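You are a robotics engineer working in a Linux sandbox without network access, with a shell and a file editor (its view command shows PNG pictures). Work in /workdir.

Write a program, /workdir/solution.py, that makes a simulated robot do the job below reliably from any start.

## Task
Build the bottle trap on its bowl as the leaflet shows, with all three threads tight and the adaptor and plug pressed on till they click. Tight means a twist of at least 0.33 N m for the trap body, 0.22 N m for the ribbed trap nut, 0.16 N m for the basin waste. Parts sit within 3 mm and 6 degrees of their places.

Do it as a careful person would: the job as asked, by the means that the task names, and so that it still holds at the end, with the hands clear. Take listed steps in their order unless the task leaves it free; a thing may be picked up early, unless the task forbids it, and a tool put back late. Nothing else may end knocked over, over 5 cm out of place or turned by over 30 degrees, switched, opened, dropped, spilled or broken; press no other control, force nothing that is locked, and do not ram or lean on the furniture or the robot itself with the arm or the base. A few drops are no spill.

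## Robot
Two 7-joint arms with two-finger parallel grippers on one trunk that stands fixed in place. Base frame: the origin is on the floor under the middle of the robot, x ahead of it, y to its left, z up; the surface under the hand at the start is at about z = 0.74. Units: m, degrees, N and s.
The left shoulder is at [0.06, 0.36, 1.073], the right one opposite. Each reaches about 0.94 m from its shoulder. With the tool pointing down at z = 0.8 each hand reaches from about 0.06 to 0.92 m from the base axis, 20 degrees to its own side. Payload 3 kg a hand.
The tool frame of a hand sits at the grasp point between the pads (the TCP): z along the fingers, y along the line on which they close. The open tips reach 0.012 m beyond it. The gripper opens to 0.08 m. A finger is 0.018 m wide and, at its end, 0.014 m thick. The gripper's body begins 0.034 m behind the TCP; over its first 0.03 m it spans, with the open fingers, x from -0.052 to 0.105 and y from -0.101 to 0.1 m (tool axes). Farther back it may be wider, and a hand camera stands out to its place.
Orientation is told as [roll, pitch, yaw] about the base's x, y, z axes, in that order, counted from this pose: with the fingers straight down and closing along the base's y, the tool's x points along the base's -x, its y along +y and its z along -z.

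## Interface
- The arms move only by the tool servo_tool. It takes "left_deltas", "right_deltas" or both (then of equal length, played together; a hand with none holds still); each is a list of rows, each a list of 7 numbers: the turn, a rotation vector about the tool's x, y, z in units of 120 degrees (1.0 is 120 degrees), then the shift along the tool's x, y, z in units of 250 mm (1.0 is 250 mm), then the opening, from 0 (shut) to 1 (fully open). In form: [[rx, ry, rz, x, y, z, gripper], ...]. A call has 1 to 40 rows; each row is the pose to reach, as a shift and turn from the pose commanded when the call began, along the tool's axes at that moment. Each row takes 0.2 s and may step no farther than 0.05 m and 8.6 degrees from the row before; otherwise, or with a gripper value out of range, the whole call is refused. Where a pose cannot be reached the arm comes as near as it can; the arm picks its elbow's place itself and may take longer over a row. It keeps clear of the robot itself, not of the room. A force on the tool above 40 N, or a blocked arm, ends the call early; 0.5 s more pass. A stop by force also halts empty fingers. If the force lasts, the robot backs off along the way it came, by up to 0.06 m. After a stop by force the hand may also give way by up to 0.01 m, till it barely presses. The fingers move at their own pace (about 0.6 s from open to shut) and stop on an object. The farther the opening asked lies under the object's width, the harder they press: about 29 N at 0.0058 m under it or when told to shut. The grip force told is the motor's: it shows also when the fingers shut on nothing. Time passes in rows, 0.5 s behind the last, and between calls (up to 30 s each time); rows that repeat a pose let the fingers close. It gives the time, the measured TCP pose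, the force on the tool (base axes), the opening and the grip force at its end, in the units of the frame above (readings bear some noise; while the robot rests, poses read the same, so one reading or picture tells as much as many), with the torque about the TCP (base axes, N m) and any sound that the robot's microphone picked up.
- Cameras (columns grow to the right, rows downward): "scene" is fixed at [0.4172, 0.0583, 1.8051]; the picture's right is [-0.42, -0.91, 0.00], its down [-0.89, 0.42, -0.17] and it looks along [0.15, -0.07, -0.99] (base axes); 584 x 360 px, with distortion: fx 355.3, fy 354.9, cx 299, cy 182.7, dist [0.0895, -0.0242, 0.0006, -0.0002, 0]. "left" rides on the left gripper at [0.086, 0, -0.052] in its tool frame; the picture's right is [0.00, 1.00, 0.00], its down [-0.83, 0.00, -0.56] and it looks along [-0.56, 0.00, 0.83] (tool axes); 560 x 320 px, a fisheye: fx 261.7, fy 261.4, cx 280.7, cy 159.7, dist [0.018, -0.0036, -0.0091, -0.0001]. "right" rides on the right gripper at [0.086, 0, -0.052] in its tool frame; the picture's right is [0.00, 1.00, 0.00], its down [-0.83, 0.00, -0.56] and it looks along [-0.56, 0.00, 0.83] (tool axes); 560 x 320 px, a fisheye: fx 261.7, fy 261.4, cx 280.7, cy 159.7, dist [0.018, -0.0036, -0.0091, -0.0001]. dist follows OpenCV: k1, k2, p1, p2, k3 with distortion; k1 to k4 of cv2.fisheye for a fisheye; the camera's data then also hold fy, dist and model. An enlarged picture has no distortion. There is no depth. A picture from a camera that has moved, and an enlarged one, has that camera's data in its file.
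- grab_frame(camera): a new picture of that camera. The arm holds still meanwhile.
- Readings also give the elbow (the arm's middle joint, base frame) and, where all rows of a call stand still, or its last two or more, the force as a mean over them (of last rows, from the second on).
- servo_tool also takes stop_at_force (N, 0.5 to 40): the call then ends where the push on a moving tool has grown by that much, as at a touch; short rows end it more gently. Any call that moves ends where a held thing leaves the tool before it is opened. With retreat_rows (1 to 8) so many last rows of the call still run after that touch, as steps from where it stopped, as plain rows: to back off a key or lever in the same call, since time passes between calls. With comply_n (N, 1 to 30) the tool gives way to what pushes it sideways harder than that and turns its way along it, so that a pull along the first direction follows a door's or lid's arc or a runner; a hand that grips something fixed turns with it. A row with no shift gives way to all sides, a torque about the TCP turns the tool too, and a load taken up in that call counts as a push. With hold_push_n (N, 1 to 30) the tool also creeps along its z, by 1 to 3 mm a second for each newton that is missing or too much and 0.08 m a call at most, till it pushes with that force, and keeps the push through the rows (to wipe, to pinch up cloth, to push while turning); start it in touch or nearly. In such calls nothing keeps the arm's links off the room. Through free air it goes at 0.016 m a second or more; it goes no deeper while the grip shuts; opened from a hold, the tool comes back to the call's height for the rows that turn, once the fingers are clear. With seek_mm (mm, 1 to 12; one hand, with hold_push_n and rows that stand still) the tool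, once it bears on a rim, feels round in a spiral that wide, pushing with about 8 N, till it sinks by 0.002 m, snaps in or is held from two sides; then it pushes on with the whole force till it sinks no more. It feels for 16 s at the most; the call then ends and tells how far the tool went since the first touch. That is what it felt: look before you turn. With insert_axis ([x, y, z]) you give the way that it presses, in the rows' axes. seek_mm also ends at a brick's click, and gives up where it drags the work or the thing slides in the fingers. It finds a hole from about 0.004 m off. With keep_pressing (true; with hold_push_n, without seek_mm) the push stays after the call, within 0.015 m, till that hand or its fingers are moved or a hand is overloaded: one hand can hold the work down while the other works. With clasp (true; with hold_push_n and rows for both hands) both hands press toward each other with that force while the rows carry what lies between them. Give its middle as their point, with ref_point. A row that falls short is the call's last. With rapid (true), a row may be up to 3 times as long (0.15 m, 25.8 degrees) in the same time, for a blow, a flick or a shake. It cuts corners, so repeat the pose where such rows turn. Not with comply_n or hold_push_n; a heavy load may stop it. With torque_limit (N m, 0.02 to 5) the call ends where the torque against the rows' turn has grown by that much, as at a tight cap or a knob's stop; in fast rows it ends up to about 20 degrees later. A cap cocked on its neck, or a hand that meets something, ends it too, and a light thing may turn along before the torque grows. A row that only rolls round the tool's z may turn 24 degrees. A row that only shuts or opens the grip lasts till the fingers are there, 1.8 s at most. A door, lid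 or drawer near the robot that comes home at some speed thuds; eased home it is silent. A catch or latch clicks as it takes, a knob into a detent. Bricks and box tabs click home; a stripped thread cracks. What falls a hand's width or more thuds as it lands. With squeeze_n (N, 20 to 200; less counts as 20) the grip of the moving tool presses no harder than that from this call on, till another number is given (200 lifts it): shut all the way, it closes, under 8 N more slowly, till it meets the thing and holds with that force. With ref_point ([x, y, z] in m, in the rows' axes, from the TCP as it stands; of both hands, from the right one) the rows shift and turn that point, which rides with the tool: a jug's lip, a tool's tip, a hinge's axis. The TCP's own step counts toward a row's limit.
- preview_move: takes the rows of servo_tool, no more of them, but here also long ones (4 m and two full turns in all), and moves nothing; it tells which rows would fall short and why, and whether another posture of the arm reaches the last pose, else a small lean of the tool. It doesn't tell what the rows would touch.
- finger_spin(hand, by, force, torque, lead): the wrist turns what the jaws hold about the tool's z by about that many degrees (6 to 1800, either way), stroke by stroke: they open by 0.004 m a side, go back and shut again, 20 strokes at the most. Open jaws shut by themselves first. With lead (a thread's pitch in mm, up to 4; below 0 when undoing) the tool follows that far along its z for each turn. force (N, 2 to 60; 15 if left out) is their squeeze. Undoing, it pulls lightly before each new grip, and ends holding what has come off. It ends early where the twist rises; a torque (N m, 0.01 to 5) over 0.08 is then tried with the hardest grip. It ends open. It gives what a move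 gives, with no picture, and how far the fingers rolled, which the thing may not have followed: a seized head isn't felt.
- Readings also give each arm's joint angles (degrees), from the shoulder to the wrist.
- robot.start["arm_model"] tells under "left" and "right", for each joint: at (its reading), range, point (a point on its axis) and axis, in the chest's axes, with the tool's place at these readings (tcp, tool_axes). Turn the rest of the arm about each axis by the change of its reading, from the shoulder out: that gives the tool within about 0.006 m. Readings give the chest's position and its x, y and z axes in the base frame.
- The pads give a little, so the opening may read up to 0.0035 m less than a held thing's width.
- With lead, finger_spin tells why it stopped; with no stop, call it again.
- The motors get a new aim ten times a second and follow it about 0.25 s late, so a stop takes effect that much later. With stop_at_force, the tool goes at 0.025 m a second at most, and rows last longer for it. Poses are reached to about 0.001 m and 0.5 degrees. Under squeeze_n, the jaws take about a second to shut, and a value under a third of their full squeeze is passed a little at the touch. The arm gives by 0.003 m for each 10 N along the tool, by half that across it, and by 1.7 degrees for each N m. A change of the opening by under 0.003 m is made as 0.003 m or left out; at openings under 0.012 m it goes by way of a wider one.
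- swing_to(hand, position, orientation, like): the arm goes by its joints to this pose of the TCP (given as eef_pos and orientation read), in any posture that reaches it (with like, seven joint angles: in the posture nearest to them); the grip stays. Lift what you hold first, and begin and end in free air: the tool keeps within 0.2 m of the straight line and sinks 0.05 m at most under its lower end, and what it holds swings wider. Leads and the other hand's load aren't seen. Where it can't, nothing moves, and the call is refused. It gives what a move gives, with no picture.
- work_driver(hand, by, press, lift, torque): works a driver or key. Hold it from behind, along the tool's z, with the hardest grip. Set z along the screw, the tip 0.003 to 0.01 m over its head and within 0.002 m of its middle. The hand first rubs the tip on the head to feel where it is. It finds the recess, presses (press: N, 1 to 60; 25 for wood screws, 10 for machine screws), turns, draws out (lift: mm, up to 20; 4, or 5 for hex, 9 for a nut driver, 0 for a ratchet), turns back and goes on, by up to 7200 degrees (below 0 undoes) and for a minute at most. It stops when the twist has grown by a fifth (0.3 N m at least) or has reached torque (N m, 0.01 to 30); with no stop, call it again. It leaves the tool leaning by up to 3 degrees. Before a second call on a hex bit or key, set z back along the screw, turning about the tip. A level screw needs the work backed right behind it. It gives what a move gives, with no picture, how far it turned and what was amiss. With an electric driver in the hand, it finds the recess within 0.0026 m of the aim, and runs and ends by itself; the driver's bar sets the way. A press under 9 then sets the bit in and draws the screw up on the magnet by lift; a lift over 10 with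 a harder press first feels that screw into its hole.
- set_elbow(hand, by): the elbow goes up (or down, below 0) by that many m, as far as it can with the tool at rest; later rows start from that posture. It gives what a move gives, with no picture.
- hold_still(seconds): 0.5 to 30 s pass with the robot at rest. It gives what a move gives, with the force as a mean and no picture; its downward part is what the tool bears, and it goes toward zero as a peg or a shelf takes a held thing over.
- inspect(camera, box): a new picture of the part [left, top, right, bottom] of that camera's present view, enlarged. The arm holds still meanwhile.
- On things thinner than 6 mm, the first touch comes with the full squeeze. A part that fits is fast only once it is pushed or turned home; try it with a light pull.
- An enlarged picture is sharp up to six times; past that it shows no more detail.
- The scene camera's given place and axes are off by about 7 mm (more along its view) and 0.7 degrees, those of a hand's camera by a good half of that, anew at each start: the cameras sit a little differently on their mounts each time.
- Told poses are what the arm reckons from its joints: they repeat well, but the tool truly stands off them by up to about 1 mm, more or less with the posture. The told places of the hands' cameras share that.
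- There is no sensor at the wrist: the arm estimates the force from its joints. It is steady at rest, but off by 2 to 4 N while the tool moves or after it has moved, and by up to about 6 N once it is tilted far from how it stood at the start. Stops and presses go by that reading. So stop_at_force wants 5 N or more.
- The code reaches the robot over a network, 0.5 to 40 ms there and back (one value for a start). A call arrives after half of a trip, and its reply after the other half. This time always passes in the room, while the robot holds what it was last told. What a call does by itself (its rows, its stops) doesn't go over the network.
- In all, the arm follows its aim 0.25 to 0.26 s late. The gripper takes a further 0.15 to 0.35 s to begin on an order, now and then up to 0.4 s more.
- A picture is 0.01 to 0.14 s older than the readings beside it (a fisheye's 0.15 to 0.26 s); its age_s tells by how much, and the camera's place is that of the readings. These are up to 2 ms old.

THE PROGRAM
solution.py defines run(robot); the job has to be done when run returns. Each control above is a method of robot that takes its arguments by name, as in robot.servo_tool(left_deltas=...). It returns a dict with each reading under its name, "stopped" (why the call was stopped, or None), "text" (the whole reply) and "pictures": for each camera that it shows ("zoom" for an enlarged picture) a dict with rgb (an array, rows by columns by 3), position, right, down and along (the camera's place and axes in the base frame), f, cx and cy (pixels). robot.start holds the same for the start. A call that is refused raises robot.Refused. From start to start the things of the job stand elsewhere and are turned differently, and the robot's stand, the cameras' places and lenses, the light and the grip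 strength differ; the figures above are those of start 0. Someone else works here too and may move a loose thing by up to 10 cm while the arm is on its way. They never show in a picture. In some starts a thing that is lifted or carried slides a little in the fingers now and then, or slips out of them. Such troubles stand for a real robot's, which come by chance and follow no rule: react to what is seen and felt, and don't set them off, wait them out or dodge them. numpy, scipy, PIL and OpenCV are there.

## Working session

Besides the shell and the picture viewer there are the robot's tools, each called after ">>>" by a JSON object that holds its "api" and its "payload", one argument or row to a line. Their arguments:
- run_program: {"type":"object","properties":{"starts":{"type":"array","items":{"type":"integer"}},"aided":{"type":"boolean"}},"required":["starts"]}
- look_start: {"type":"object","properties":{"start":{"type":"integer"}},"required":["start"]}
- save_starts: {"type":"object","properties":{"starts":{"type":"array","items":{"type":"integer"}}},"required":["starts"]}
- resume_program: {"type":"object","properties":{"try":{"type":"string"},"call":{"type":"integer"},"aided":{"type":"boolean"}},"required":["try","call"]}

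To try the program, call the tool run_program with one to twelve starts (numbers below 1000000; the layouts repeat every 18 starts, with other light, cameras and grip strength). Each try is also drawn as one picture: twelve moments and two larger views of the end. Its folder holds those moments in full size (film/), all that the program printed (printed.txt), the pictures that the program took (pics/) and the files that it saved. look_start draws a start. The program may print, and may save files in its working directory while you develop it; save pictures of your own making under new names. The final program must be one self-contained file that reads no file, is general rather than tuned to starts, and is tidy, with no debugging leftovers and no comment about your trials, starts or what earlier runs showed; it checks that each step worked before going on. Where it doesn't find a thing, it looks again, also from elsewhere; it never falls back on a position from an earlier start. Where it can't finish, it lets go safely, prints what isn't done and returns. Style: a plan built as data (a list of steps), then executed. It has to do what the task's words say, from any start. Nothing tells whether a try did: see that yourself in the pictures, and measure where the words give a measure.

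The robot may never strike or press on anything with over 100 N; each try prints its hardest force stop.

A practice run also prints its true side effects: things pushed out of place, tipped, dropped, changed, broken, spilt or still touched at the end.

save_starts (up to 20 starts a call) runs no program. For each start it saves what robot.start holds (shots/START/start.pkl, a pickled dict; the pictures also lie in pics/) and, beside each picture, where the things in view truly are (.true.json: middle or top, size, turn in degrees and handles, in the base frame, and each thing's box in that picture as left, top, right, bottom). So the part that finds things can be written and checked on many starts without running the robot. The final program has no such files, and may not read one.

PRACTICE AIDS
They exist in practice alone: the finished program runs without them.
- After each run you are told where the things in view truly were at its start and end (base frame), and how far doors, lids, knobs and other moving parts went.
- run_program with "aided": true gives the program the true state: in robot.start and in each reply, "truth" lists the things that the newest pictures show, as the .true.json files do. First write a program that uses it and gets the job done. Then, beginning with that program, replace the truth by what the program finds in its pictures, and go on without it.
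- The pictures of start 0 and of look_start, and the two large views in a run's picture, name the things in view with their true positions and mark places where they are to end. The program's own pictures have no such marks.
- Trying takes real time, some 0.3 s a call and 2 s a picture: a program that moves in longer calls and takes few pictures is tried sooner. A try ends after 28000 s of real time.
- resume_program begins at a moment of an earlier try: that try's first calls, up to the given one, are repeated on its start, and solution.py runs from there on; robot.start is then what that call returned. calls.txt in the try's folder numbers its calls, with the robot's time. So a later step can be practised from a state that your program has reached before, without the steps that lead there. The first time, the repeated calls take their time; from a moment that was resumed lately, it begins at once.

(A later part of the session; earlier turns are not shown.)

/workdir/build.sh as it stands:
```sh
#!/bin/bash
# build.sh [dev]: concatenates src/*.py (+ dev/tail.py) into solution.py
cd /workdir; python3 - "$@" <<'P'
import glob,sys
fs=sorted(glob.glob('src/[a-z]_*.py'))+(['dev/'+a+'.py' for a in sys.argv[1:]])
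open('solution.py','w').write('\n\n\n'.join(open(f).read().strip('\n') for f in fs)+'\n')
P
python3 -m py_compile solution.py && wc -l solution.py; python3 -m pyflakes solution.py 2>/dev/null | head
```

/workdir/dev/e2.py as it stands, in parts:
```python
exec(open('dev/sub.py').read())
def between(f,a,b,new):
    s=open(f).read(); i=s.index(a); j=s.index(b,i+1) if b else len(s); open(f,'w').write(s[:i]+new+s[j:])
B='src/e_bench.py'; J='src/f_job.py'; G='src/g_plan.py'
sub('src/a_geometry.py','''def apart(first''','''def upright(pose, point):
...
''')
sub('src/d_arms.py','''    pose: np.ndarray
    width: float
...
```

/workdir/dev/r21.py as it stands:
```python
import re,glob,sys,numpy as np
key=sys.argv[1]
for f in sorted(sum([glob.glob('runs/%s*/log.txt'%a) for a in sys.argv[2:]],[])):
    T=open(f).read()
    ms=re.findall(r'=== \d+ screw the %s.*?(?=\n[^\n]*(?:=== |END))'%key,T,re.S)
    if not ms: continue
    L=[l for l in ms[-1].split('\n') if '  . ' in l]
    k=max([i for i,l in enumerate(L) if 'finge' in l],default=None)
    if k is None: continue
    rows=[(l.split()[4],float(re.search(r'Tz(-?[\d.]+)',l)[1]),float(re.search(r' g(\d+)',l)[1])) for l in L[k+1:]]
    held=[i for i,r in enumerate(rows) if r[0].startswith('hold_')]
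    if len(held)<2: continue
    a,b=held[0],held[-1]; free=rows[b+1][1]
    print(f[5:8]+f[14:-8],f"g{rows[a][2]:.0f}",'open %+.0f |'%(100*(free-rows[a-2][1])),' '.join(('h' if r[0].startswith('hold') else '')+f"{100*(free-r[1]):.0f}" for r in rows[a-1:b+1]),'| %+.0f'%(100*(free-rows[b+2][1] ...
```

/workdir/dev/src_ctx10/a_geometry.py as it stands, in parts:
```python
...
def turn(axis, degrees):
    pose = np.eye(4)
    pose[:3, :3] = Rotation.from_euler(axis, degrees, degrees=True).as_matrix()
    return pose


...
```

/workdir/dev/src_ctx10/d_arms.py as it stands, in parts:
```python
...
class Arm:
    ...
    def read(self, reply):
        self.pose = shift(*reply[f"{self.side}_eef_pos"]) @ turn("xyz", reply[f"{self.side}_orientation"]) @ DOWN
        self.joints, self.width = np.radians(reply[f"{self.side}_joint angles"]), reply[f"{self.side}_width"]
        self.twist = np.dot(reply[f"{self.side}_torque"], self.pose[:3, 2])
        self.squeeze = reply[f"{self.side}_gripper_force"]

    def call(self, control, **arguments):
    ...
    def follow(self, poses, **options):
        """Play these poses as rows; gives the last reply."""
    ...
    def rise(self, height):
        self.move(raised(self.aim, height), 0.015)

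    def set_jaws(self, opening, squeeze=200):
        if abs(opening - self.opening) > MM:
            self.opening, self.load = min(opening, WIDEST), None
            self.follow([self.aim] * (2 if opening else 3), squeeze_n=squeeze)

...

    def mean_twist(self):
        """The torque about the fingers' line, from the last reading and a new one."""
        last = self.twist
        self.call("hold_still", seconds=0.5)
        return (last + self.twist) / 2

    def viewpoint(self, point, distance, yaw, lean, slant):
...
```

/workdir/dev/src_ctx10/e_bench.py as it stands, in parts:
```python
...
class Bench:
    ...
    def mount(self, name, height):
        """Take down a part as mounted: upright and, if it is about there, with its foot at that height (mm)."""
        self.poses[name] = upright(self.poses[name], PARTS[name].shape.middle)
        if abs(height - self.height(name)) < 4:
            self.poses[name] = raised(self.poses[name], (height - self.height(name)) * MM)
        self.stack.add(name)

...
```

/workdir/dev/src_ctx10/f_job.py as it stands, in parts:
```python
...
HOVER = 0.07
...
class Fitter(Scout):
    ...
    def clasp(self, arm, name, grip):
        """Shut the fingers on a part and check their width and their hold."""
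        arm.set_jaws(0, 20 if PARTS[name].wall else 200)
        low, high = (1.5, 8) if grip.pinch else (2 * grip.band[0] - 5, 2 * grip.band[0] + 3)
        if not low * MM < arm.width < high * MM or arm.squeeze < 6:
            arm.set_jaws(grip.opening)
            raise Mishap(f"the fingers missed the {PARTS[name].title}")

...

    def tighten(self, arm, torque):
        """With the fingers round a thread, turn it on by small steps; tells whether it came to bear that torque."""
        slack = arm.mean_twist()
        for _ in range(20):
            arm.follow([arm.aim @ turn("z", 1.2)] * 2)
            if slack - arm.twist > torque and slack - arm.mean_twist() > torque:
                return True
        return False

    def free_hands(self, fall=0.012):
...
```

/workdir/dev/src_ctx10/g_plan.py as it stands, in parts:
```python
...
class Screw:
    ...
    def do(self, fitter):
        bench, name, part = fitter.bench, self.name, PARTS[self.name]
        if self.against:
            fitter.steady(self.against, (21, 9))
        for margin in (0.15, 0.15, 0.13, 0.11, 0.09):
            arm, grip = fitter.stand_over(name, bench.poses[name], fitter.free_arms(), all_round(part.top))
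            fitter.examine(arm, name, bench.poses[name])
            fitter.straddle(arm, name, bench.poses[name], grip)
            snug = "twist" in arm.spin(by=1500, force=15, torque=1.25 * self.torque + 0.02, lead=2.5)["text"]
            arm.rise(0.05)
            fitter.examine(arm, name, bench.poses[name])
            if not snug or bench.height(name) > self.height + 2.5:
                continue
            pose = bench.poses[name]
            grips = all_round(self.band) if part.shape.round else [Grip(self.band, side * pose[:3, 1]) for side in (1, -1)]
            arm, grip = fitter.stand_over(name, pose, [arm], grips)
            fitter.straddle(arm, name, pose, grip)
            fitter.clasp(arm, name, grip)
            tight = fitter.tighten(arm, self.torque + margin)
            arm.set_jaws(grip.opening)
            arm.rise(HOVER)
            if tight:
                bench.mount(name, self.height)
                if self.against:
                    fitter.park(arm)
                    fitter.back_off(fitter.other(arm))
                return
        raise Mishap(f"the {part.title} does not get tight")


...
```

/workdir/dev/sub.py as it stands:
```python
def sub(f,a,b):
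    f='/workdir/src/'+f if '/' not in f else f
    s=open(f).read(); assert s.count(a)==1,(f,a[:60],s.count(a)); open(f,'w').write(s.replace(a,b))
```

```bash
cd /workdir
python3 - <<'E'
exec(open('dev/sub.py').read())
sub('d_arms.py','''    def mean_twist(self):
        """The torque about the fingers' line, from the last reading and a new one."""
        last = self.twist
        self.call("hold_still", seconds=0.5)
        return (last + self.twist) / 2
''','''    def wring(self, torque):
        """Roll on by small steps till the torque's reading has fallen to this and stays there; tells whether it did."""
        for _ in range(20):
            self.follow([self.aim @ turn("z", 1.2)] * 2)
            if self.twist < torque:
                self.call("hold_still", seconds=0.5)
                if self.twist < torque:
                    return True
        return False
''')
sub('f_job.py','''    def tighten(self, arm, torque):
        """With the fingers round a thread, turn it on by small steps; tells whether it came to bear that torque."""
        slack = arm.mean_twist()
        for _ in range(20):
            arm.follow([arm.aim @ turn("z", 1.2)] * 2)
            if slack - arm.twist > torque and slack - arm.mean_twist() > torque:
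                return True
        return False
''','''    def tighten(self, arm, name, grip, torque):
        """With the open fingers round a threaded part, turn it till it bears that torque; gives what it bore, or 0.
        The reading's zero drifts as the arm moves, so it is taken again with the fingers open."""
        for _ in range(4):
            zero = arm.twist
            self.clasp(arm, name, grip)
            firm, reading = arm.wring(zero - torque - 0.05), arm.twist
            arm.set_jaws(grip.opening)
            if not firm:
                break
            if arm.twist - reading > torque:
                return arm.twist - reading
        return 0
''')
sub('g_plan.py','''        for margin in (0.15, 0.15, 0.13, 0.11, 0.09):''','''        for margin in (0.08, 0.08, 0.08, 0.06, 0.04):''')
sub('g_plan.py','''            fitter.clasp(arm, name, grip)
            tight = fitter.tighten(arm, self.torque + margin)
            arm.set_jaws(grip.opening)
            arm.rise(HOVER)
            if tight:
                bench.mount(name, self.height)
''','''            borne = fitter.tighten(arm, name, grip, self.torque + margin)
            arm.rise(HOVER)
            if borne:
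                print(f"The {part.title} is tight at {borne:.2f} N m.")
                bench.mount(name, self.height)
''')
E
grep -n mean_twist src/*; cat dev/slips.py; python3 dev/slips.py 2>&1 | tail -60 | cut -c1-200
```

```text
import re,glob,numpy as np,sys
for f in sorted(glob.glob('runs/0[3-9]*/log.txt')):
    L=open(f).read().split('\n'); step=''; grip=None
    for i,l in enumerate(L):
        if '===' in l: step=re.sub(r' \(try.*','',l.split('=== ')[1])[:32]
        m=re.match(r'\[(\d+) (\d+)s\]\s+\. (\w) (\w+) \[([^\]]*)\] \[[^\]]*\] w([\d.]+) g(\d+)',l)
        if not m: continue
        p=np.array(m[5].split(),float); t=int(m[2]); g=int(m[7])
        if 'left the tool' in l or (i+1<len(L) and 'slipped' in L[i+1]):
            if grip: print(f[5:-8],step.ljust(32),f'dt {t-grip[0]:3d} way {way+np.linalg.norm(p-last):4.0f} rise {p[2]-grip[1][2]:4.0f} z {p[2]:.0f} calls {int(m[1])-grip[2]}', 'thud' in l)
            grip=None
        elif g>8 and not grip: grip=(t,p,int(m[1])); way=0; last=p
        elif g<3: grip=None
        elif grip: way+=np.linalg.norm(p-last); last=p
035_start198 1 put the bowl seal onto the bow dt   1 way    5 rise    3 z 773 calls 1 False
035_start199 1 put the bowl seal onto the bow dt   1 way    5 rise    3 z 773 calls 1 False
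035_start199 13 put the basin waste onto the  dt   4 way  218 rise  149 z 950 calls 2 False
035_start201 1 put the bowl seal onto the bow dt   1 way    5 rise    2 z 773 calls 1 False
035_start203 1 put the bowl seal onto the bow dt   1 way    5 rise    2 z 773 calls 1 False
035_start204 1 put the bowl seal onto the bow dt   1 way    5 rise    3 z 773 calls 1 False
035_start204 6 put the inlet pipe onto the tr dt   3 way   91 rise   70 z 899 calls 2 False
035_start204 6 put the inlet pipe onto the tr dt   3 way   76 rise   69 z 840 calls 2 False
035_start204 15 put the plug onto the basin w dt   3 way   97 rise   62 z 850 calls 2 False
035_start209 15 put the plug onto the basin w dt   4 way  214 rise  122 z 909 calls 2 True
035_start210 1 put the bowl seal onto the bow dt   1 way    5 rise    2 z 773 calls 1 False
035_start210 1 put the bowl seal onto the bow dt   1 way   30 rise   30 z 807 calls 1 False
035_start210 8 put the slip ring onto the inl dt   3 way   96 rise   80 z 848 calls 2 False
036_start199 2 put the bowl seal onto the bow dt   1 way    6 rise    3 z 773 calls 1 False
036_start199 2 put the bowl seal onto the bow dt   5 way  312 rise   77 z 853 calls 2 False
036_start199 2 put the bowl seal onto the bow dt   1 way    7 rise    6 z 812 calls 1 False
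036_start199 3 put the dip tube onto the bowl dt   3 way  126 rise  112 z 914 calls 2 False
036_start199 4 put the trap body onto the dip dt   2 way  110 rise  109 z 890 calls 2 False
036_start200 7 put the cone seal onto the inl dt   2 way    6 rise    6 z 914 calls 1 False
036_start201 2 put the bowl seal onto the bow dt   1 way    5 rise    2 z 772 calls 1 False
036_start201 2 put the bowl seal onto the bow dt  11 way  345 rise   47 z 823 calls 6 False
036_start201 13 put the basin waste onto the  dt   1 way   29 rise   29 z 830 calls 1 False
036_start204 4 put the trap body onto the dip dt  16 way  191 rise  137 z 918 calls 3 True
036_start204 11 put the adaptor onto the inle dt   3 way  125 rise   76 z 859 calls 2 False
036_start206 2 put the bowl seal onto the bow dt   1 way    4 rise    2 z 773 calls 1 False
036_start210 2 put the bowl seal onto the bow dt   1 way    5 rise    2 z 772 calls 1 False
036_start210 2 put the bowl seal onto the bow dt   3 way  217 rise   98 z 875 calls 2 False
036_start210 6 put the inlet pipe onto the tr dt   2 way   30 rise   30 z 860 calls 1 False
036_start212 7 put the cone seal onto the inl dt   2 way   26 rise   26 z 804 calls 1 False
036_start212 7 put the cone seal onto the inl dt   1 way    8 rise    6 z 916 calls 1 False
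036_start213 6 put the inlet pipe onto the tr dt   2 way   30 rise   30 z 859 calls 1 False
036_start213 15 put the plug onto the basin w dt   1 way   31 rise   31 z 818 calls 1 False
036_start214 2 put the bowl seal onto the bow dt   1 way    6 rise    6 z 812 calls 1 False
036_start214 2 put the bowl seal onto the bow dt   1 way    6 rise    6 z 811 calls 1 False
036_start214 2 put the bowl seal onto the bow dt   1 way    6 rise    6 z 812 calls 1 False
038_start216 2 put the bowl seal onto the bow dt   1 way    5 rise    3 z 773 calls 1 False
038_start217 2 put the bowl seal onto the bow dt   1 way    1 rise    1 z 771 calls 1 False
038_start217 7 put the cone seal onto the inl dt   1 way    7 rise    7 z 915 calls 1 False
038_start217 7 put the cone seal onto the inl dt   1 way    6 rise    6 z 914 calls 1 False
038_start219 7 put the cone seal onto the inl dt   1 way    9 rise    8 z 915 calls 1 False
038_start224 3 put the dip tube onto the bowl dt   4 way  209 rise  110 z 913 calls 2 True
038_start225 2 put the bowl seal onto the bow dt   1 way    5 rise    3 z 773 calls 1 False
038_start226 2 put the bowl seal onto the bow dt   1 way    6 rise    3 z 773 calls 1 False
038_start226 3 put the dip tube onto the bowl dt   4 way  175 rise  112 z 914 calls 2 True
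038_start227 2 put the bowl seal onto the bow dt   1 way    4 rise    2 z 772 calls 1 False
038_start227 7 put the cone seal onto the inl dt   1 way    7 rise    7 z 915 calls 1 False
039_start228 2 put the bowl seal onto the bow dt   1 way    5 rise    3 z 773 calls 1 False
039_start230 6 put the inlet pipe onto the tr dt   3 way  171 rise  103 z 933 calls 2 False
039_start233 2 put the bowl seal onto the bow dt   1 way    5 rise    3 z 773 calls 1 False
039_start238 2 put the bowl seal onto the bow dt   1 way    5 rise    3 z 773 calls 1 False
039_start241 2 put the bowl seal onto the bow dt   1 way    5 rise    2 z 774 calls 1 False
041_start230 7 make sure that the inlet pipe  dt   6 way  611 rise  189 z 1111 calls 2 True
044_start246 2 put the bowl seal onto the bow dt   2 way    2 rise    2 z 772 calls 1 False
044_start246 2 put the bowl seal onto the bow dt   1 way    6 rise    4 z 774 calls 1 False
044_start251 2 put the bowl seal onto the bow dt   1 way    5 rise    3 z 773 calls 1 False
044_start252 2 put the bowl seal onto the bow dt   5 way  303 rise   79 z 856 calls 2 False
```

```bash
cd /workdir && cat dev/cfg.json && ./build.sh tail && df -h . | tail -1
```

```text
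{"mishaps":16,"keep":1,"resume":{}}
1863 solution.py
/dev/vda        252G  7.1G   75G   9% /
```

>>> {"api": "run_program", "payload": {
  "starts": [312,313,314,315,316,317,318,319,320,321,322,323],
  "aided": true
}}

```text
start 312: the program ran to its end; ended at 1033 s after 378 calls; force stops 0; side effects: none; picture: runs/047_start312/film.png
truly, at the start (base frame, m): bowl seal middle [0.473, 0.25, 0.763], turned -90.0 degrees; dip tube middle [0.652, 0.213, 0.776], turned 88.0 degrees; inlet pipe middle [0.524, 0.034, 0.796], turned -159.0 degrees; cone seal middle [0.473, -0.15, 0.763], turned -90.0 degrees; slip ring middle [0.643, 0.15, 0.763], turned -90.0 degrees; trap body middle [0.63, -0.32, 0.778], turned -26.0 degrees; ribbed trap nut middle [0.62, -0.195, 0.762], turned -16.0 degrees; waste adaptor middle [0.416, -0.225, 0.77], turned -115.0 degrees; basin waste middle [0.581, 0.402, 0.776], turned -110.0 degrees; click plug middle [0.486, 0.386, 0.769], turned -160.0 degrees; trap bowl middle [0.583, 0.0, 0.778], turned -90.0 degrees; bottle trap leaflet middle [0.83, -0.006, 0.873], turned -86.0 degrees; bottle trap board middle [0.548, 0.0, 0.759], turned -90.0 degrees
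truly, at the end (base frame, m): bowl seal middle [0.583, 0.0, 0.794], turned -87.0 degrees; dip tube middle [0.583, 0.0, 0.796], turned 89.0 degrees; inlet pipe middle [0.584, 0.0, 0.864], turned -149.0 degrees; cone seal middle [0.584, 0.0, 0.874], turned -83.0 degrees; slip ring middle [0.584, 0.0, 0.878], turned -94.0 degrees; trap body middle [0.583, -0.014, 0.833], turned -91.0 degrees; ribbed trap nut middle [0.583, 0.0, 0.873], turned 146.0 degrees; waste adaptor middle [0.584, 0.0, 0.908], turned -112.0 degrees; basin waste middle [0.584, 0.0, 0.936], turned -108.0 degrees; click plug middle [0.584, 0.0, 0.953], turned -158.0 degrees
The trap body is tight at 0.54 N m.
The trap nut is tight at 0.54 N m.
The basin waste is tight at 0.69 N m.
The bottle trap is built.

start 313: the program ran to its end; ended at 994 s after 373 calls; force stops 0; side effects: none; picture: runs/047_start313/film.png
truly, at the start (base frame, m): bowl seal middle [0.623, 0.25, 0.763], turned -90.0 degrees; dip tube middle [0.817, -0.084, 0.776], turned -39.0 degrees; inlet pipe middle [0.696, 0.076, 0.796], turned -14.0 degrees; cone seal middle [0.623, -0.15, 0.763], turned -90.0 degrees; slip ring middle [0.793, 0.15, 0.763], turned -90.0 degrees; trap body middle [0.762, -0.33, 0.778], turned -99.0 degrees; ribbed trap nut middle [0.544, 0.046, 0.76], turned 178.0 degrees; waste adaptor middle [0.689, -0.287, 0.77], turned -180.0 degrees; basin waste middle [0.696, 0.287, 0.776], turned 175.0 degrees; click plug middle [0.618, 0.382, 0.769], turned -54.0 degrees; trap bowl middle [0.733, 0.0, 0.778], turned -90.0 degrees; bottle trap board middle [0.698, 0.0, 0.759], turned -90.0 degrees; bottle trap leaflet middle [0.992, 0.06, 0.873], turned -89.0 degrees
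truly, at the end (base frame, m): bowl seal middle [0.733, -0.001, 0.794], turned -92.0 degrees; dip tube middle [0.734, 0.0, 0.796], turned -41.0 degrees; inlet pipe middle [0.733, 0.0, 0.864], turned -11.0 degrees; cone seal middle [0.733, 0.0, 0.874], turned -98.0 degrees; slip ring middle [0.733, 0.0, 0.878], turned -93.0 degrees; trap body middle [0.733, -0.014, 0.833], turned -92.0 degrees; ribbed trap nut middle [0.733, 0.0, 0.873], turned 175.0 degrees; waste adaptor middle [0.733, 0.0, 0.908], turned -180.0 degrees; basin waste middle [0.733, 0.0, 0.936], turned -179.0 degrees; click plug middle [0.733, 0.0, 0.953], turned 21.0 degrees
The trap body is tight at 0.62 N m.
The trap nut is tight at 0.47 N m.
The basin waste is tight at 0.32 N m.
The bottle trap is built.

start 314: the program ran to its end; ended at 988 s after 365 calls; force stops 0; side effects: none; picture: runs/047_start314/film.png
truly, at the start (base frame, m): bowl seal middle [0.623, 0.1, 0.763], turned -90.0 degrees; dip tube middle [0.584, -0.015, 0.776], turned 165.0 degrees; inlet pipe middle [0.667, 0.003, 0.796], turned 98.0 degrees; cone seal middle [0.623, -0.3, 0.763], turned -90.0 degrees; slip ring middle [0.793, 0.0, 0.763], turned -90.0 degrees; trap body middle [0.691, -0.474, 0.778], turned -52.0 degrees; ribbed trap nut middle [0.66, -0.19, 0.762], turned 145.0 degrees; waste adaptor middle [0.57, -0.478, 0.77], turned 73.0 degrees; basin waste middle [0.574, 0.183, 0.776], turned 80.0 degrees; click plug middle [0.788, 0.157, 0.769], turned 17.0 degrees; bottle trap board middle [0.698, -0.15, 0.759], turned -90.0 degrees; trap bowl middle [0.733, -0.15, 0.778], turned -90.0 degrees
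truly, at the end (base frame, m): bowl seal middle [0.734, -0.15, 0.794], turned -88.0 degrees; dip tube middle [0.733, -0.15, 0.796], turned 165.0 degrees; inlet pipe middle [0.734, -0.15, 0.864], turned 99.0 degrees; cone seal middle [0.734, -0.15, 0.874], turned -92.0 degrees; trap body middle [0.734, -0.164, 0.833], turned -89.0 degrees; ribbed trap nut middle [0.733, -0.15, 0.873], turned -47.0 degrees; waste adaptor middle [0.734, -0.15, 0.908], turned 73.0 degrees; basin waste middle [0.734, -0.15, 0.936], turned 84.0 degrees; click plug middle [0.734, -0.15, 0.953], turned 48.0 degrees
While trying to put the bowl seal onto the bowl: the bowl seal slipped out of the fingers.
While trying to put the trap body onto the dip tube: the trap body slipped out of the fingers.
While trying to put the trap body onto the dip tube: the trap body slipped out of the fingers.
The trap body is tight at 0.50 N m.
The trap nut is tight at 0.32 N m.
The basin waste is tight at 0.30 N m.
The bottle trap is built.

start 315: the program ran to its end; ended at 976 s after 338 calls; force stops 0; side effects: none; picture: runs/047_start315/film.png
truly, at the start (base frame, m): bowl seal middle [0.473, 0.2, 0.763], turned -90.0 degrees; dip tube middle [0.441, -0.13, 0.776], turned 39.0 degrees; inlet pipe middle [0.561, 0.079, 0.796], turned -26.0 degrees; cone seal middle [0.473, -0.2, 0.763], turned -90.0 degrees; slip ring middle [0.643, 0.1, 0.763], turned -90.0 degrees; trap body middle [0.601, -0.372, 0.778], turned -133.0 degrees; ribbed trap nut middle [0.432, 0.08, 0.762], turned -131.0 degrees; waste adaptor middle [0.471, -0.397, 0.77], turned 93.0 degrees; basin waste middle [0.641, 0.24, 0.776], turned 12.0 degrees; click plug middle [0.417, 0.279, 0.769],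 turned -169.0 degrees; trap bowl middle [0.583, -0.05, 0.778], turned -90.0 degrees; bottle trap board middle [0.548, -0.05, 0.759], turned -90.0 degrees; bottle trap leaflet middle [0.825, 0.057, 0.873], turned -87.0 degrees
truly, at the end (base frame, m): bowl seal middle [0.583, -0.051, 0.794], turned -109.0 degrees; dip tube middle [0.584, -0.051, 0.796], turned 38.0 degrees; inlet pipe middle [0.583, -0.051, 0.864], turned -30.0 degrees; cone seal middle [0.584, -0.051, 0.874], turned -104.0 degrees; slip ring middle [0.583, -0.051, 0.878], turned -89.0 degrees; trap body middle [0.583, -0.065, 0.833], turned -89.0 degrees; ribbed trap nut middle [0.583, -0.051, 0.873], turned 36.0 degrees; waste adaptor middle [0.583, -0.051, 0.908], turned 91.0 degrees; basin waste middle [0.583, -0.051, 0.936], turned 17.0 degrees; click plug middle [0.583, -0.051, 0.953], turned -168.0 degrees
The trap body is tight at 0.42 N m.
The trap nut is tight at 0.45 N m.
The basin waste is tight at 0.28 N m.
The bottle trap is built.

start 316: the program ran to its end; ended at 1025 s after 377 calls; force stops 0; side effects: none; picture: runs/047_start316/film.png
truly, at the start (base frame, m): bowl seal middle [0.523, 0.15, 0.763], turned -90.0 degrees; dip tube middle [0.488, -0.14, 0.776], turned -39.0 degrees; inlet pipe middle [0.578, -0.016, 0.796], turned 78.0 degrees; cone seal middle [0.523, -0.25, 0.763], turned -90.0 degrees; slip ring middle [0.693, 0.05, 0.763], turned -90.0 degrees; trap body middle [0.59, -0.389, 0.778], turned -79.0 degrees; ribbed trap nut middle [0.454, -0.247, 0.762], turned 149.0 degrees; waste adaptor middle [0.466, -0.359, 0.77], turned 46.0 degrees; basin waste middle [0.691, 0.132, 0.776], turned 63.0 degrees; click plug middle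 [0.695, 0.28, 0.769], turned 67.0 degrees; trap bowl middle [0.633, -0.1, 0.778], turned -90.0 degrees; bottle trap board middle [0.598, -0.1, 0.759], turned -90.0 degrees; bottle trap leaflet middle [0.897, -0.016, 0.873], turned -90.0 degrees
truly, at the end (base frame, m): bowl seal middle [0.634, -0.1, 0.794], turned -88.0 degrees; dip tube middle [0.634, -0.1, 0.796], turned -39.0 degrees; inlet pipe middle [0.633, -0.1, 0.864], turned 80.0 degrees; cone seal middle [0.633, -0.1, 0.874], turned -95.0 degrees; slip ring middle [0.633, -0.1, 0.878], turned -110.0 degrees; trap body middle [0.633, -0.114, 0.833], turned -92.0 degrees; ribbed trap nut middle [0.633, -0.1, 0.873], turned -50.0 degrees; waste adaptor middle [0.633, -0.1, 0.908], turned 46.0 degrees; basin waste middle [0.633, -0.1, 0.936], turned 63.0 degrees; click plug middle [0.633, -0.1, 0.953], turned 67.0 degrees
The trap body is tight at 0.62 N m.
The trap nut is tight at 0.64 N m.
The basin waste is tight at 0.61 N m.
The bottle trap is built.

start 317: the program ran to its end; ended at 937 s after 346 calls; force stops 0; side effects: none; picture: runs/047_start317/film.png
truly, at the start (base frame, m): bowl seal middle [0.573, 0.15, 0.763], turned -90.0 degrees; dip tube middle [0.527, -0.138, 0.776], turned 48.0 degrees; inlet pipe middle [0.648, 0.005, 0.796], turned 7.0 degrees; cone seal middle [0.573, -0.25, 0.763], turned -90.0 degrees; slip ring middle [0.743, 0.05, 0.763], turned -90.0 degrees; trap body middle [0.57, -0.422, 0.778], turned -126.0 degrees; ribbed trap nut middle [0.795, -0.068, 0.762], turned -166.0 degrees; waste adaptor middle [0.702, -0.417, 0.77], turned 112.0 degrees; basin waste middle [0.745, 0.188, 0.776], turned 62.0 degrees; click plug middle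 [0.724, 0.285, 0.769], turned 59.0 degrees; bottle trap board middle [0.648, -0.1, 0.759], turned -90.0 degrees; trap bowl middle [0.683, -0.1, 0.778], turned -90.0 degrees
truly, at the end (base frame, m): bowl seal middle [0.683, -0.1, 0.794], turned -89.0 degrees; dip tube middle [0.683, -0.1, 0.796], turned 46.0 degrees; inlet pipe middle [0.683, -0.1, 0.864], turned 8.0 degrees; cone seal middle [0.683, -0.1, 0.874], turned -104.0 degrees; slip ring middle [0.683, -0.1, 0.878], turned -97.0 degrees; trap body middle [0.683, -0.114, 0.833], turned -93.0 degrees; ribbed trap nut middle [0.683, -0.1, 0.873], turned -6.0 degrees; waste adaptor middle [0.683, -0.1, 0.908], turned 112.0 degrees; basin waste middle [0.683, -0.1, 0.936], turned 2.0 degrees; click plug middle [0.683, -0.1, 0.953], turned 120.0 degrees
truly, parts that move: bench leaf turns from 0 (shut) to 90 (open) degrees: -0 at the start, -0 to -0 on the way, -0 at the end
The trap body is tight at 0.57 N m.
The trap nut is tight at 0.50 N m.
The basin waste is tight at 0.60 N m.
The bottle trap is built.

start 318: the program ran to its end; ended at 997 s after 357 calls; force stops 0; side effects: none; picture: runs/047_start318/film.png
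truly, at the start (base frame, m): bowl seal middle [0.573, 0.25, 0.763], turned -90.0 degrees; dip tube middle [0.761, -0.104, 0.776], turned 124.0 degrees; inlet pipe middle [0.673, 0.115, 0.796], turned 100.0 degrees; cone seal middle [0.573, -0.15, 0.763], turned -90.0 degrees; slip ring middle [0.743, 0.15, 0.763], turned -90.0 degrees; trap body middle [0.706, -0.302, 0.778], turned -65.0 degrees; ribbed trap nut middle [0.808, 0.121, 0.758], turned 88.0 degrees; waste adaptor middle [0.508, -0.297, 0.77], turned 79.0 degrees; basin waste middle [0.726, 0.382, 0.776], turned 12.0 degrees; click plug middle [0.737, 0.272, 0.769], turned 119.0 degrees; trap bowl middle [0.683, 0.0, 0.778], turned -90.0 degrees; bottle trap board middle [0.648, 0.0, 0.759], turned -90.0 degrees
truly, at the end (base frame, m): bowl seal middle [0.683, 0.0, 0.794], turned -89.0 degrees; dip tube middle [0.683, 0.0, 0.796], turned 123.0 degrees; inlet pipe middle [0.683, 0.0, 0.864], turned 100.0 degrees; cone seal middle [0.683, 0.0, 0.874], turned -89.0 degrees; slip ring middle [0.683, 0.0, 0.878], turned -93.0 degrees; trap body middle [0.683, -0.014, 0.833], turned -90.0 degrees; ribbed trap nut middle [0.683, 0.0, 0.873], turned -75.0 degrees; waste adaptor middle [0.683, 0.0, 0.908], turned 80.0 degrees; basin waste middle [0.683, 0.0, 0.936], turned 17.0 degrees; click plug middle [0.683, 0.0, 0.953], turned 120.0 degrees
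truly, parts that move: bench leaf turns from 0 (shut) to 90 (open) degrees: -0 at the start, -0 to -0 on the way, -0 at the end
The trap body is tight at 0.60 N m.
The trap nut is tight at 0.35 N m.
While trying to put the basin waste onto the adaptor: the fingers met something on their way to the basin waste.
The basin waste is tight at 0.25 N m.
The bottle trap is built.

start 319: the program ran to its end; ended at 942 s after 331 calls; force stops 0; side effects: none; picture: runs/047_start319/film.png
truly, at the start (base frame, m): bowl seal middle [0.423, 0.15, 0.763], turned -90.0 degrees; dip tube middle [0.58, -0.171, 0.776], turned -158.0 degrees; inlet pipe middle [0.473, 0.058, 0.796], turned -23.0 degrees; cone seal middle [0.423, -0.25, 0.763], turned -90.0 degrees; slip ring middle [0.593, 0.05, 0.763], turned -90.0 degrees; trap body middle [0.469, -0.424, 0.778], turned 147.0 degrees; ribbed trap nut middle [0.415, -0.149, 0.762], turned -102.0 degrees; waste adaptor middle [0.602, -0.329, 0.77], turned 78.0 degrees; basin waste middle [0.596, 0.239, 0.776], turned 85.0 degrees; click plug middle [0.539, 0.136, 0.769], turned 144.0 degrees; bottle trap leaflet middle [0.764, -0.207, 0.873], turned -88.0 degrees; trap bowl middle [0.533, -0.1, 0.778], turned -90.0 degrees; bottle trap board middle [0.498, -0.1, 0.759], turned -90.0 degrees
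truly, at the end (base frame, m): bowl seal middle [0.533, -0.1, 0.794], turned -90.0 degrees; dip tube middle [0.533, -0.101, 0.796], turned -157.0 degrees; inlet pipe middle [0.533, -0.101, 0.864], turned -22.0 degrees; cone seal middle [0.533, -0.101, 0.874], turned -90.0 degrees; slip ring middle [0.533, -0.101, 0.878], turned -90.0 degrees; trap body middle [0.533, -0.115, 0.833], turned -90.0 degrees; ribbed trap nut middle [0.533, -0.101, 0.873], turned 64.0 degrees; waste adaptor middle [0.533, -0.101, 0.908], turned 78.0 degrees; basin waste middle [0.533, -0.101, 0.936], turned 86.0 degrees; click plug middle [0.533, -0.101, 0.953], turned 144.0 degrees
truly, parts that move: bench leaf turns from 0 (shut) to 90 (open) degrees: -0 at the start, -0 to -0 on the way, -0 at the end
The trap body is tight at 0.56 N m.
The trap nut is tight at 0.46 N m.
The basin waste is tight at 0.36 N m.
The bottle trap is built.

start 320: the program ran to its end; ended at 1084 s after 385 calls; force stops 0; side effects: none; picture: runs/047_start320/film.png
truly, at the start (base frame, m): bowl seal middle [0.473, 0.15, 0.763], turned -90.0 degrees; dip tube middle [0.486, -0.176, 0.776], turned 95.0 degrees; inlet pipe middle [0.606, -0.034, 0.796], turned -78.0 degrees; cone seal middle [0.473, -0.25, 0.763], turned -90.0 degrees; slip ring middle [0.643, 0.05, 0.763], turned -90.0 degrees; trap body middle [0.513, -0.334, 0.778], turned -167.0 degrees; ribbed trap nut middle [0.663, -0.143, 0.762], turned -27.0 degrees; waste adaptor middle [0.553, -0.429, 0.77], turned -80.0 degrees; basin waste middle [0.619, 0.129, 0.776], turned 69.0 degrees; click plug middle [0.481, 0.243, 0.769], turned 113.0 degrees; bottle trap leaflet middle [0.846, -0.085, 0.873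], turned -91.0 degrees; trap bowl middle [0.583, -0.1, 0.778], turned -90.0 degrees; bottle trap board middle [0.548, -0.1, 0.759], turned -90.0 degrees
truly, at the end (base frame, m): bowl seal middle [0.584, -0.1, 0.794], turned -62.0 degrees; dip tube middle [0.583, -0.1, 0.796], turned 72.0 degrees; inlet pipe middle [0.583, -0.1, 0.864], turned -74.0 degrees; cone seal middle [0.583, -0.1, 0.874], turned -103.0 degrees; slip ring middle [0.583, -0.1, 0.878], turned -96.0 degrees; trap body middle [0.583, -0.114, 0.833], turned -92.0 degrees; ribbed trap nut middle [0.583, -0.1, 0.873], turned 135.0 degrees; waste adaptor middle [0.583, -0.1, 0.908], turned -80.0 degrees; basin waste middle [0.583, -0.1, 0.936], turned 68.0 degrees; click plug middle [0.583, -0.1, 0.953], turned 113.0 degrees
truly, parts that move: bench leaf turns from 0 (shut) to 90 (open) degrees: -0 at the start, -0 to -0 on the way, -0 at the end
While trying to put the dip tube onto the bowl: the fingers missed the dip tube.
The trap body is tight at 0.86 N m.
The trap nut is tight at 0.52 N m.
The basin waste is tight at 0.74 N m.
The bottle trap is built.

start 321: the program ran to its end; ended at 1050 s after 398 calls; force stops 1, the hardest at 40 N; side effects: none; picture: runs/047_start321/film.png
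truly, at the start (base frame, m): bowl seal middle [0.573, 0.25, 0.763], turned -90.0 degrees; dip tube middle [0.527, 0.083, 0.776], turned 106.0 degrees; inlet pipe middle [0.599, 0.091, 0.796], turned 85.0 degrees; cone seal middle [0.573, -0.15, 0.763], turned -90.0 degrees; slip ring middle [0.743, 0.15, 0.763], turned -90.0 degrees; trap body middle [0.67, -0.317, 0.778], turned 58.0 degrees; ribbed trap nut middle [0.679, -0.085, 0.762], turned -177.0 degrees; waste adaptor middle [0.569, -0.334, 0.77], turned -53.0 degrees; basin waste middle [0.538, 0.371, 0.776], turned -133.0 degrees; click plug middle [0.761, 0.282, 0.769], turned 153.0 degrees; bottle trap board middle [0.648, 0.0, 0.759], turned -90.0 degrees; trap bowl middle [0.683, 0.0, 0.778], turned -90.0 degrees
truly, at the end (base frame, m): bowl seal middle [0.684, 0.0, 0.794], turned -105.0 degrees; dip tube middle [0.684, 0.0, 0.796], turned 105.0 degrees; inlet pipe middle [0.683, 0.0, 0.864], turned 84.0 degrees; cone seal middle [0.683, 0.0, 0.874], turned -66.0 degrees; slip ring middle [0.683, 0.0, 0.878], turned -91.0 degrees; trap body middle [0.684, -0.014, 0.833], turned -88.0 degrees; ribbed trap nut middle [0.683, 0.0, 0.873], turned -13.0 degrees; waste adaptor middle [0.683, -0.001, 0.908], turned -54.0 degrees; basin waste middle [0.683, -0.001, 0.936], turned -128.0 degrees; click plug middle [0.683, -0.001, 0.953], turned 153.0 degrees
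truly, parts that move: bench leaf turns from 0 (shut) to 90 (open) degrees: -0 at the start, -0 to -0 on the way, -0 at the end
The trap body is tight at 0.51 N m.
While trying to put the cone seal onto the inlet pipe: the cone seal slipped out of the fingers.
While trying to put the cone seal onto the inlet pipe: the fingers missed the cone seal.
The trap nut is tight at 0.35 N m.
The basin waste is tight at 0.26 N m.
The bottle trap is built.

start 322: the program ran to its end; ended at 998 s after 354 calls; force stops 0; side effects: none; picture: runs/047_start322/film.png
truly, at the start (base frame, m): bowl seal middle [0.623, 0.2, 0.763], turned -90.0 degrees; dip tube middle [0.584, 0.124, 0.776], turned -104.0 degrees; inlet pipe middle [0.659, -0.018, 0.796], turned -99.0 degrees; cone seal middle [0.623, -0.2, 0.763], turned -90.0 degrees; slip ring middle [0.793, 0.1, 0.763], turned -90.0 degrees; trap body middle [0.723, -0.298, 0.778], turned 36.0 degrees; ribbed trap nut middle [0.585, -0.13, 0.762], turned 84.0 degrees; waste adaptor middle [0.592, -0.356, 0.77], turned -45.0 degrees; basin waste middle [0.638, 0.323, 0.776], turned -7.0 degrees; click plug middle [0.783, 0.315, 0.769], turned -74.0 degrees; bottle trap board middle [0.698, -0.05, 0.759], turned -90.0 degrees; trap bowl middle [0.733, -0.05, 0.778], turned -90.0 degrees
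truly, at the end (base frame, m): bowl seal middle [0.734, -0.05, 0.794], turned -74.0 degrees; dip tube middle [0.734, -0.049, 0.796], turned -104.0 degrees; inlet pipe middle [0.733, -0.05, 0.864], turned -96.0 degrees; cone seal middle [0.733, -0.05, 0.874], turned -91.0 degrees; slip ring middle [0.733, -0.05, 0.878], turned -89.0 degrees; trap body middle [0.734, -0.064, 0.834], turned -88.0 degrees; ribbed trap nut middle [0.734, -0.05, 0.873], turned -107.0 degrees; waste adaptor middle [0.733, -0.05, 0.908], turned -45.0 degrees; basin waste middle [0.733, -0.05, 0.936], turned 127.0 degrees; click plug middle [0.733, -0.05, 0.953], turned -59.0 degrees
The trap body is tight at 0.52 N m.
The trap nut is tight at 0.36 N m.
The basin waste is tight at 0.67 N m.
The bottle trap is built.

start 323: the program ran to its end; ended at 1012 s after 369 calls; force stops 0; side effects: none; picture: runs/047_start323/film.png
truly, at the start (base frame, m): bowl seal middle [0.423, 0.3, 0.763], turned -90.0 degrees; dip tube middle [0.584, -0.022, 0.776], turned 43.0 degrees; inlet pipe middle [0.52, 0.235, 0.796], turned 47.0 degrees; cone seal middle [0.423, -0.1, 0.763], turned -90.0 degrees; slip ring middle [0.593, 0.2, 0.763], turned -90.0 degrees; trap body middle [0.487, -0.221, 0.778], turned 49.0 degrees; ribbed trap nut middle [0.352, 0.078, 0.762], turned -37.0 degrees; waste adaptor middle [0.365, -0.215, 0.77], turned -170.0 degrees; basin waste middle [0.613, 0.289, 0.776], turned -172.0 degrees; click plug middle [0.557, 0.416, 0.769], turned -36.0 degrees; trap bowl middle [0.533, 0.05, 0.778], turned -90.0 degrees; bottle trap board middle [0.498, 0.05, 0.759], turned -90.0 degrees; bottle trap leaflet middle [0.789, 0.153, 0.873], turned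 -92.0 degrees
truly, at the end (base frame, m): bowl seal middle [0.533, 0.05, 0.794], turned -91.0 degrees; dip tube middle [0.533, 0.05, 0.796], turned 42.0 degrees; inlet pipe middle [0.533, 0.05, 0.864], turned 47.0 degrees; cone seal middle [0.533, 0.05, 0.874], turned -96.0 degrees; slip ring middle [0.533, 0.05, 0.878], turned -94.0 degrees; trap body middle [0.533, 0.036, 0.834], turned -91.0 degrees; ribbed trap nut middle [0.533, 0.05, 0.873], turned 127.0 degrees; waste adaptor middle [0.533, 0.05, 0.908], turned -171.0 degrees; basin waste middle [0.533, 0.05, 0.936], turned 175.0 degrees; click plug middle [0.553, 0.426, 0.767], turned -16.0 degrees
The trap body is tight at 0.54 N m.
The trap nut is tight at 0.53 N m.
While trying to put the basin waste onto the adaptor: the basin waste slipped out of the fingers.
The basin waste is tight at 0.41 N m.
While trying to put the plug onto the basin waste: the plug slipped out of the fingers.
While trying to put the plug onto the basin waste: there is no way to take the plug.
While trying to put the plug onto the basin waste: there is no way to take the plug.
While trying to put the plug onto the basin waste: there is no way to take the plug.
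While trying to put the plug onto the basin waste: there is no way to take the plug.
While trying to put the plug onto the basin waste: there is no way to take the plug.
While trying to put the plug onto the basin waste: there is no way to take the plug.
While trying to put the plug onto the basin waste: there is no way to take the plug.
Not done: put the plug onto the basin waste.
Not done: press the plug on till it clicks.
```

```bash
cd /workdir; grep -l crack runs/047*/log.txt; grep -h "_slip share\|done: err" runs/047_start314/log.txt | sed -n '8,16p' | cut -c1-170; echo; awk '/=== 16/{on=1} on' runs/047_start323/log.txt | head -48 | cut -c1-230; ls runs/047_start323 | grep plug | head -20; for k in "trap nut" "trap body" "basin waste"; do python3 dev/r22.py "$k" 047 | cut -d' ' -f1,4,8,10,12 | tr '\n' ';'; echo; done
```

```text
[195 507s] ov062_slip share 0.91 moved [ 1.   1.  -1.6] err [ 0.1  0.1 -1.8] tilt 1/0 true [793.   0. 763.] yaw -90.0 ft [0.761, 0.765]
[201 519s] ov063_slip share 0.86 moved [-0.5  0.9  0.4] err [-0.6  0.4 -1.6] tilt 3/3 true [ 734. -149.  951.] yaw -117.0 ft [0.948, 0.953]
[201 519s] ov064_slip share 0.71 moved [-0.4  0.7  0.1] err [-0.6  0.3 -1.8] tilt 1/3 true [ 734. -149.  951.] yaw -117.0 ft [0.948, 0.953]
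[207 529s] ov066_slip share 0.83 moved [ 0.7 -0.6  0.8] err [ 1.3 -0.3  1.7] tilt 1/0 true [ 733. -150.  878.] yaw -119.0 ft [0.877, 0.88]
[207 529s] done: err [ 1.3 -0.3  0.9] tilt 0/0 true [ 733. -150.  878.] yaw -119.0 ft [0.877, 0.88]
[222 562s] done: err [ 0.8 -0.3 -0.7] tilt 0/0 true [ 733. -150.  879.] yaw 145.0 ft [0.869, 0.889]
[249 675s] done: err [ 1.3 -1.2 -0.7] tilt 0/0 true [ 733. -149.  873.] yaw -49.0 ft [0.863, 0.883]
[263 703s] done: err [ 0.6 -0.   0.5] tilt 0/0 true [ 733. -150.  918.] yaw 73.0 ft [0.9, 0.936]
[273 720s] done: err [-0.2 -0.1 -0.5] tilt 0/0 true [ 734. -150.  908.] yaw 73.0 ft [0.89, 0.926]

[319 888s] === 16 put the plug onto the basin waste (try 0) real 2308s cpu 73s
[319 888s] choose plug seat   ('left', 0, 0, [0.71, -0.71, 0.0])
[320 893s]   . l servo20 [559.1 414.3 858. ] [  -0.1   -0.1 -135.1] w60.8 g0 F[-0.1 -0.3  0.1] Tz-0.04 q7 -149 
[321 895s]   . l servo2 [559.1 414.3 858. ] [  -0.1   -0.1 -135.1] w67.8 g0 F[ 0.  -0.2  0.2] Tz-0.04 q7 -149 
[322 895s] ov083_plug share 0.90 moved [-1.9  1.4  0.5] err [0.7 0.  0.3] tilt 0/0 true [557. 416. 769.] yaw -36.0 ft [0.752, 0.786]
[323 896s]   . l servo2 [557.6 416.1 833.5] [   0.    -0.1 -135.1] w67.8 g0 F[ 0.3  0.  -0.1] Tz0.01 q7 -151 
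[324 900s]   . l servo19 [557.7 415.9 788.4] [  -0.1   -0.1 -135.1] w67.8 g0 F[ 1.1 -0.2  0.3] Tz-0.18 q7 -156 
[325 902s]   . l servo3 [557.6 415.9 788.3] [  -0.1   -0.1 -135.1] w50.5 g37 F[ 0.9 -0.2  0.2] Tz-0.19 q7 -156 
[326 903s]   . l servo3 [557.2 415.8 818.1] [   0.     0.  -135.1] w23.8 g0 F[ 1.1  0.5 -1.3] Tz0.16 q7 -153 stopped in row 3 (left hand): the held thing left the tool; the commanded pose is now the measured one
[326 903s] MISHAP the plug slipped out of the fingers
[326 903s] === 16 put the plug onto the basin waste (try 1) real 2332s cpu 74s
[327 908s]   . l servo22 [509.3 448.8 996.6] [  0.1   0.1 -33.9] w0.0 g26 F[ 0.3 -0.5 -1.7] Tz0.16 q7 -40 
[329 912s]   . l servo18 [517.6 373.8 996.5] [ 0.2  0.  46.2] w0.0 g26 F[-0.5  0.8 -0.1] Tz-0.13 q7 47 
[330 912s] hunt plug x1 0.26 0s err [-4.6  9.2 -1.7] tilt 13/49 true [553. 426. 767.] yaw -16.0 ft [0.73, 0.804] [np.float64(0.0), 0.0]
[330 912s] hunt plug x74 0.59 2s err [0.  0.  0.2] tilt 49/49 true [553. 426. 767.] yaw -16.0 ft [0.73, 0.804] [np.float64(0.5), np.float64(0.47)]
[331 917s]   . l servo9 [550.1 418.2 855.7] [ 0.2  0.1 67.3] w0.0 g26 F[-0.1 -0.6  0.3] Tz-0.14 q7 54 
[332 917s] ov084_plug share 0.88 moved [-0.4  0.  -0.7] err [-0.4 -0.  -0.3] tilt 49/49 true [553. 426. 767.] yaw -16.0 ft [0.73, 0.804]
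[332 917s] choose plug seat   None
[332 917s] choose plug    None
[332 917s] choose plug  flip  None
[332 917s] choose plug seat  tight None
[332 917s] choose plug   tight None
[332 917s] choose plug  flip tight None
[332 917s] MISHAP there is no way to take the plug
[332 917s] === 16 put the plug onto the basin waste (try 2) real 2354s cpu 78s
[333 923s]   . l servo21 [512.1 448.9 996.6] [ -0.2  -0.1 -33.8] w0.0 g26 F[ 0.  -0.1  0.2] Tz0.04 q7 -42 
[335 927s]   . l servo19 [520.6 373.8 996.4] [ 0.   0.1 46.5] w0.0 g26 F[-0.1  1.5 -1.7] Tz-0.08 q7 45 
[336 927s] hunt plug x1 0.25 0s err [-4.7  9.1 -1.5] tilt 13/49 true [553. 426. 767.] yaw -16.0 ft [0.73, 0.804] [np.float64(0.0), 0.0]
[336 927s] hunt plug x74 0.62 2s err [ 0.1  0.1 -0.7] tilt 49/49 true [553. 426. 767.] yaw -16.0 ft [0.73, 0.804] [np.float64(0.5), np.float64(0.47)]
[337 932s]   . l servo9 [550.2 418.  855.2] [ 0.1  0.1 67.7] w0.0 g26 F[ 0.  -0.6 -0.8] Tz-0.07 q7 59 
[338 932s] ov085_plug share 0.90 moved [-0.5 -0.4  0.7] err [-0.5 -0.3 -0. ] tilt 49/49 true [553. 426. 767.] yaw -16.0 ft [0.73, 0.804]
[338 932s] choose plug seat   None
[338 932s] choose plug    None
[338 932s] choose plug  flip  None
[338 932s] choose plug seat  tight None
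[338 932s] choose plug   tight None
[338 932s] choose plug  flip tight None
[338 932s] MISHAP there is no way to take the plug
[338 932s] === 16 put the plug onto the basin waste (try 3) real 2377s cpu 81s
[339 938s]   . l servo22 [511.8 448.5 996.6] [ -0.2  -0.1 -33.8] w0.0 g26 F[ 0.3 -0.5 -2. ] Tz0.02 q7 -44 
[341 942s]   . l servo19 [520.3 373.7 996.7] [ 0.   0.  46.4] w0.0 g26 F[-0.1  0.7  0.1] Tz0.02 q7 44 
[342 942s] hunt plug x1 0.23 0s err [-5.3  8.9 -1.1] tilt 12/49 true [553. 426. 767.] yaw -16.0 ft [0.73, 0.804] [np.float64(0.0), 0.0]
[342 942s] hunt plug x74 0.63 2s err [-0.  -0.1 -0.7] tilt 48/49 true [553. 426. 767.] yaw -16.0 ft [0.73, 0.804] [np.float64(0.5), np.float64(0.49)]
[343 947s]   . l servo9 [545.9 420.7 854.8] [ 0.1  0.3 37.4] w0.0 g26 F[-0.1  0.8 -0.4] Tz-0.11 q7 31 
[344 947s] ov086_plug share 0.79 moved [-0.4  0.3  0.8] err [-0.6  0.1  0.1] tilt 49/49 true [553. 426. 767.] yaw -16.0 ft [0.73, 0.804]
[344 947s] choose plug seat   None
[344 947s] choose plug    None
[344 947s] choose plug  flip  None
ov083_plug.jpg
ov084_plug.jpg
ov085_plug.jpg
ov086_plug.jpg
ov087_plug.jpg
ov088_plug.jpg
ov089_plug.jpg
ov090_plug.jpg
047312 191.0 196.0 54 73;047313 190.0 197.0 47 65;047314 188.0 192.0 32 45;047315 192.0 193.0 45 60;047316 192.0 197.0 64 78;047317 191.0 196.0 50 67;047318 190.0 194.0 35 52;047319 193.0 195.0 46 61;047320 192.0 197.0 52 69;047321 190.0 193.0 35 51;047322 189.0 192.0 36 50;047323 190.0 194.0 53 72;
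047312 189.0 194.0 54 63;047320 192.0 194.0 86 92;047323 188.0 193.0 54 62;
047312 1.0 1.0 69 68;047313 352.0 354.0 32 33;047314 350.0 357.0 30 29;047316 359.0 1.0 61 64;047317 352.0 0.0 60 62;047321 351.0 354.0 26 27;047322 0.0 0.0 67 70;
```

View /workdir/runs/047_start323/ov084_plug.jpg

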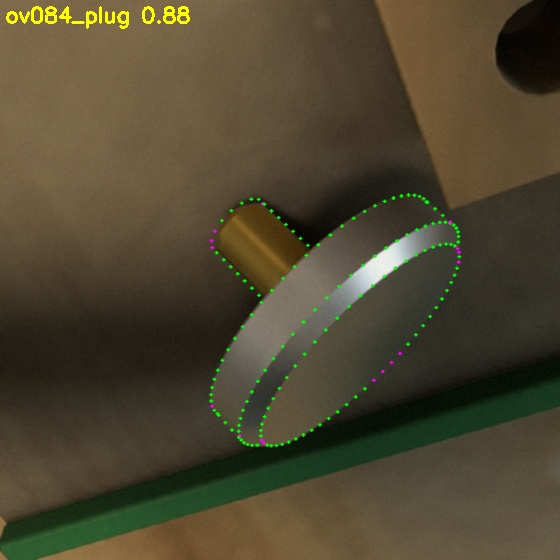

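```bash
cd /workdir && cat dev/st.py; cat dev/r13.py
```

```text
exec(open('/workdir/dev/replay.py').read())
class Fake:
    def __init__(s, start): s.start = start
def load(run, k):
    S=pickle.load(open(f'/workdir/runs/{run}/state{k}.pkl','rb')); n=int(run.split('start')[1])
    start=pickle.load(open(f'/workdir/shots/{n%18}/start.pkl','rb')); start['arm_model']=S['start']['arm_model']
    F=Fitter(Fake(start)); F.bench.__dict__.update(S['bench']); return F, S
def plot(B, out, extra=()):
    R=B.relief().heights; im=cv2.applyColorMap(np.uint8(np.clip((R-.73)/.2,0,1)*255),cv2.COLORMAP_TURBO)
    for pts in extra:
        i,j=B.relief().cells(pts); im[i,j]=255
    im=cv2.resize(im[50:450,150:750][::-1,::-1],None,fx=2,fy=2,interpolation=cv2.INTER_NEAREST)
    for n in B.poses:
        x,y,_=B.middle(n); cv2.putText(im,n,(int((0.6-y)*1000),int((1.0-x)*1000)),0,.5,(255,255,255),1)
    cv2.imwrite(out,im)
exec(open('/workdir/dev/r12.py').read().split("if __name__")[0])
rng=np.random.default_rng(int(sys.argv[1]))
K={s.name:i for i,s in enumerate(PLAN) if isinstance(s,Put)}
for name in sys.argv[2:]:
    sh=PARTS[name].shape; kinds={}
    for p in sh.resting([]): kinds.setdefault(round(tilt(p)),[]).append(p)
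    for t,st in kinds.items():
        out=[]
        for r in ('202','203','206','212'):
            for k in range(2):
                F,S=load('036_start'+r,K[name]); B=F.bench; del B.poses[name]; R=B.relief()
                while True:
                    p=apply(B.board,np.array([rng.uniform(-.17,.1),rng.uniform(-.38,.38),0]))
                    if R.height(p,.05)<.755: break
                B.poses[name]=shift(*p)@st[rng.integers(len(st))]; out.append(' '.join(dry(F,PLAN[K[name]])))
        print(name,t,'|'.join(out),flush=True)
```

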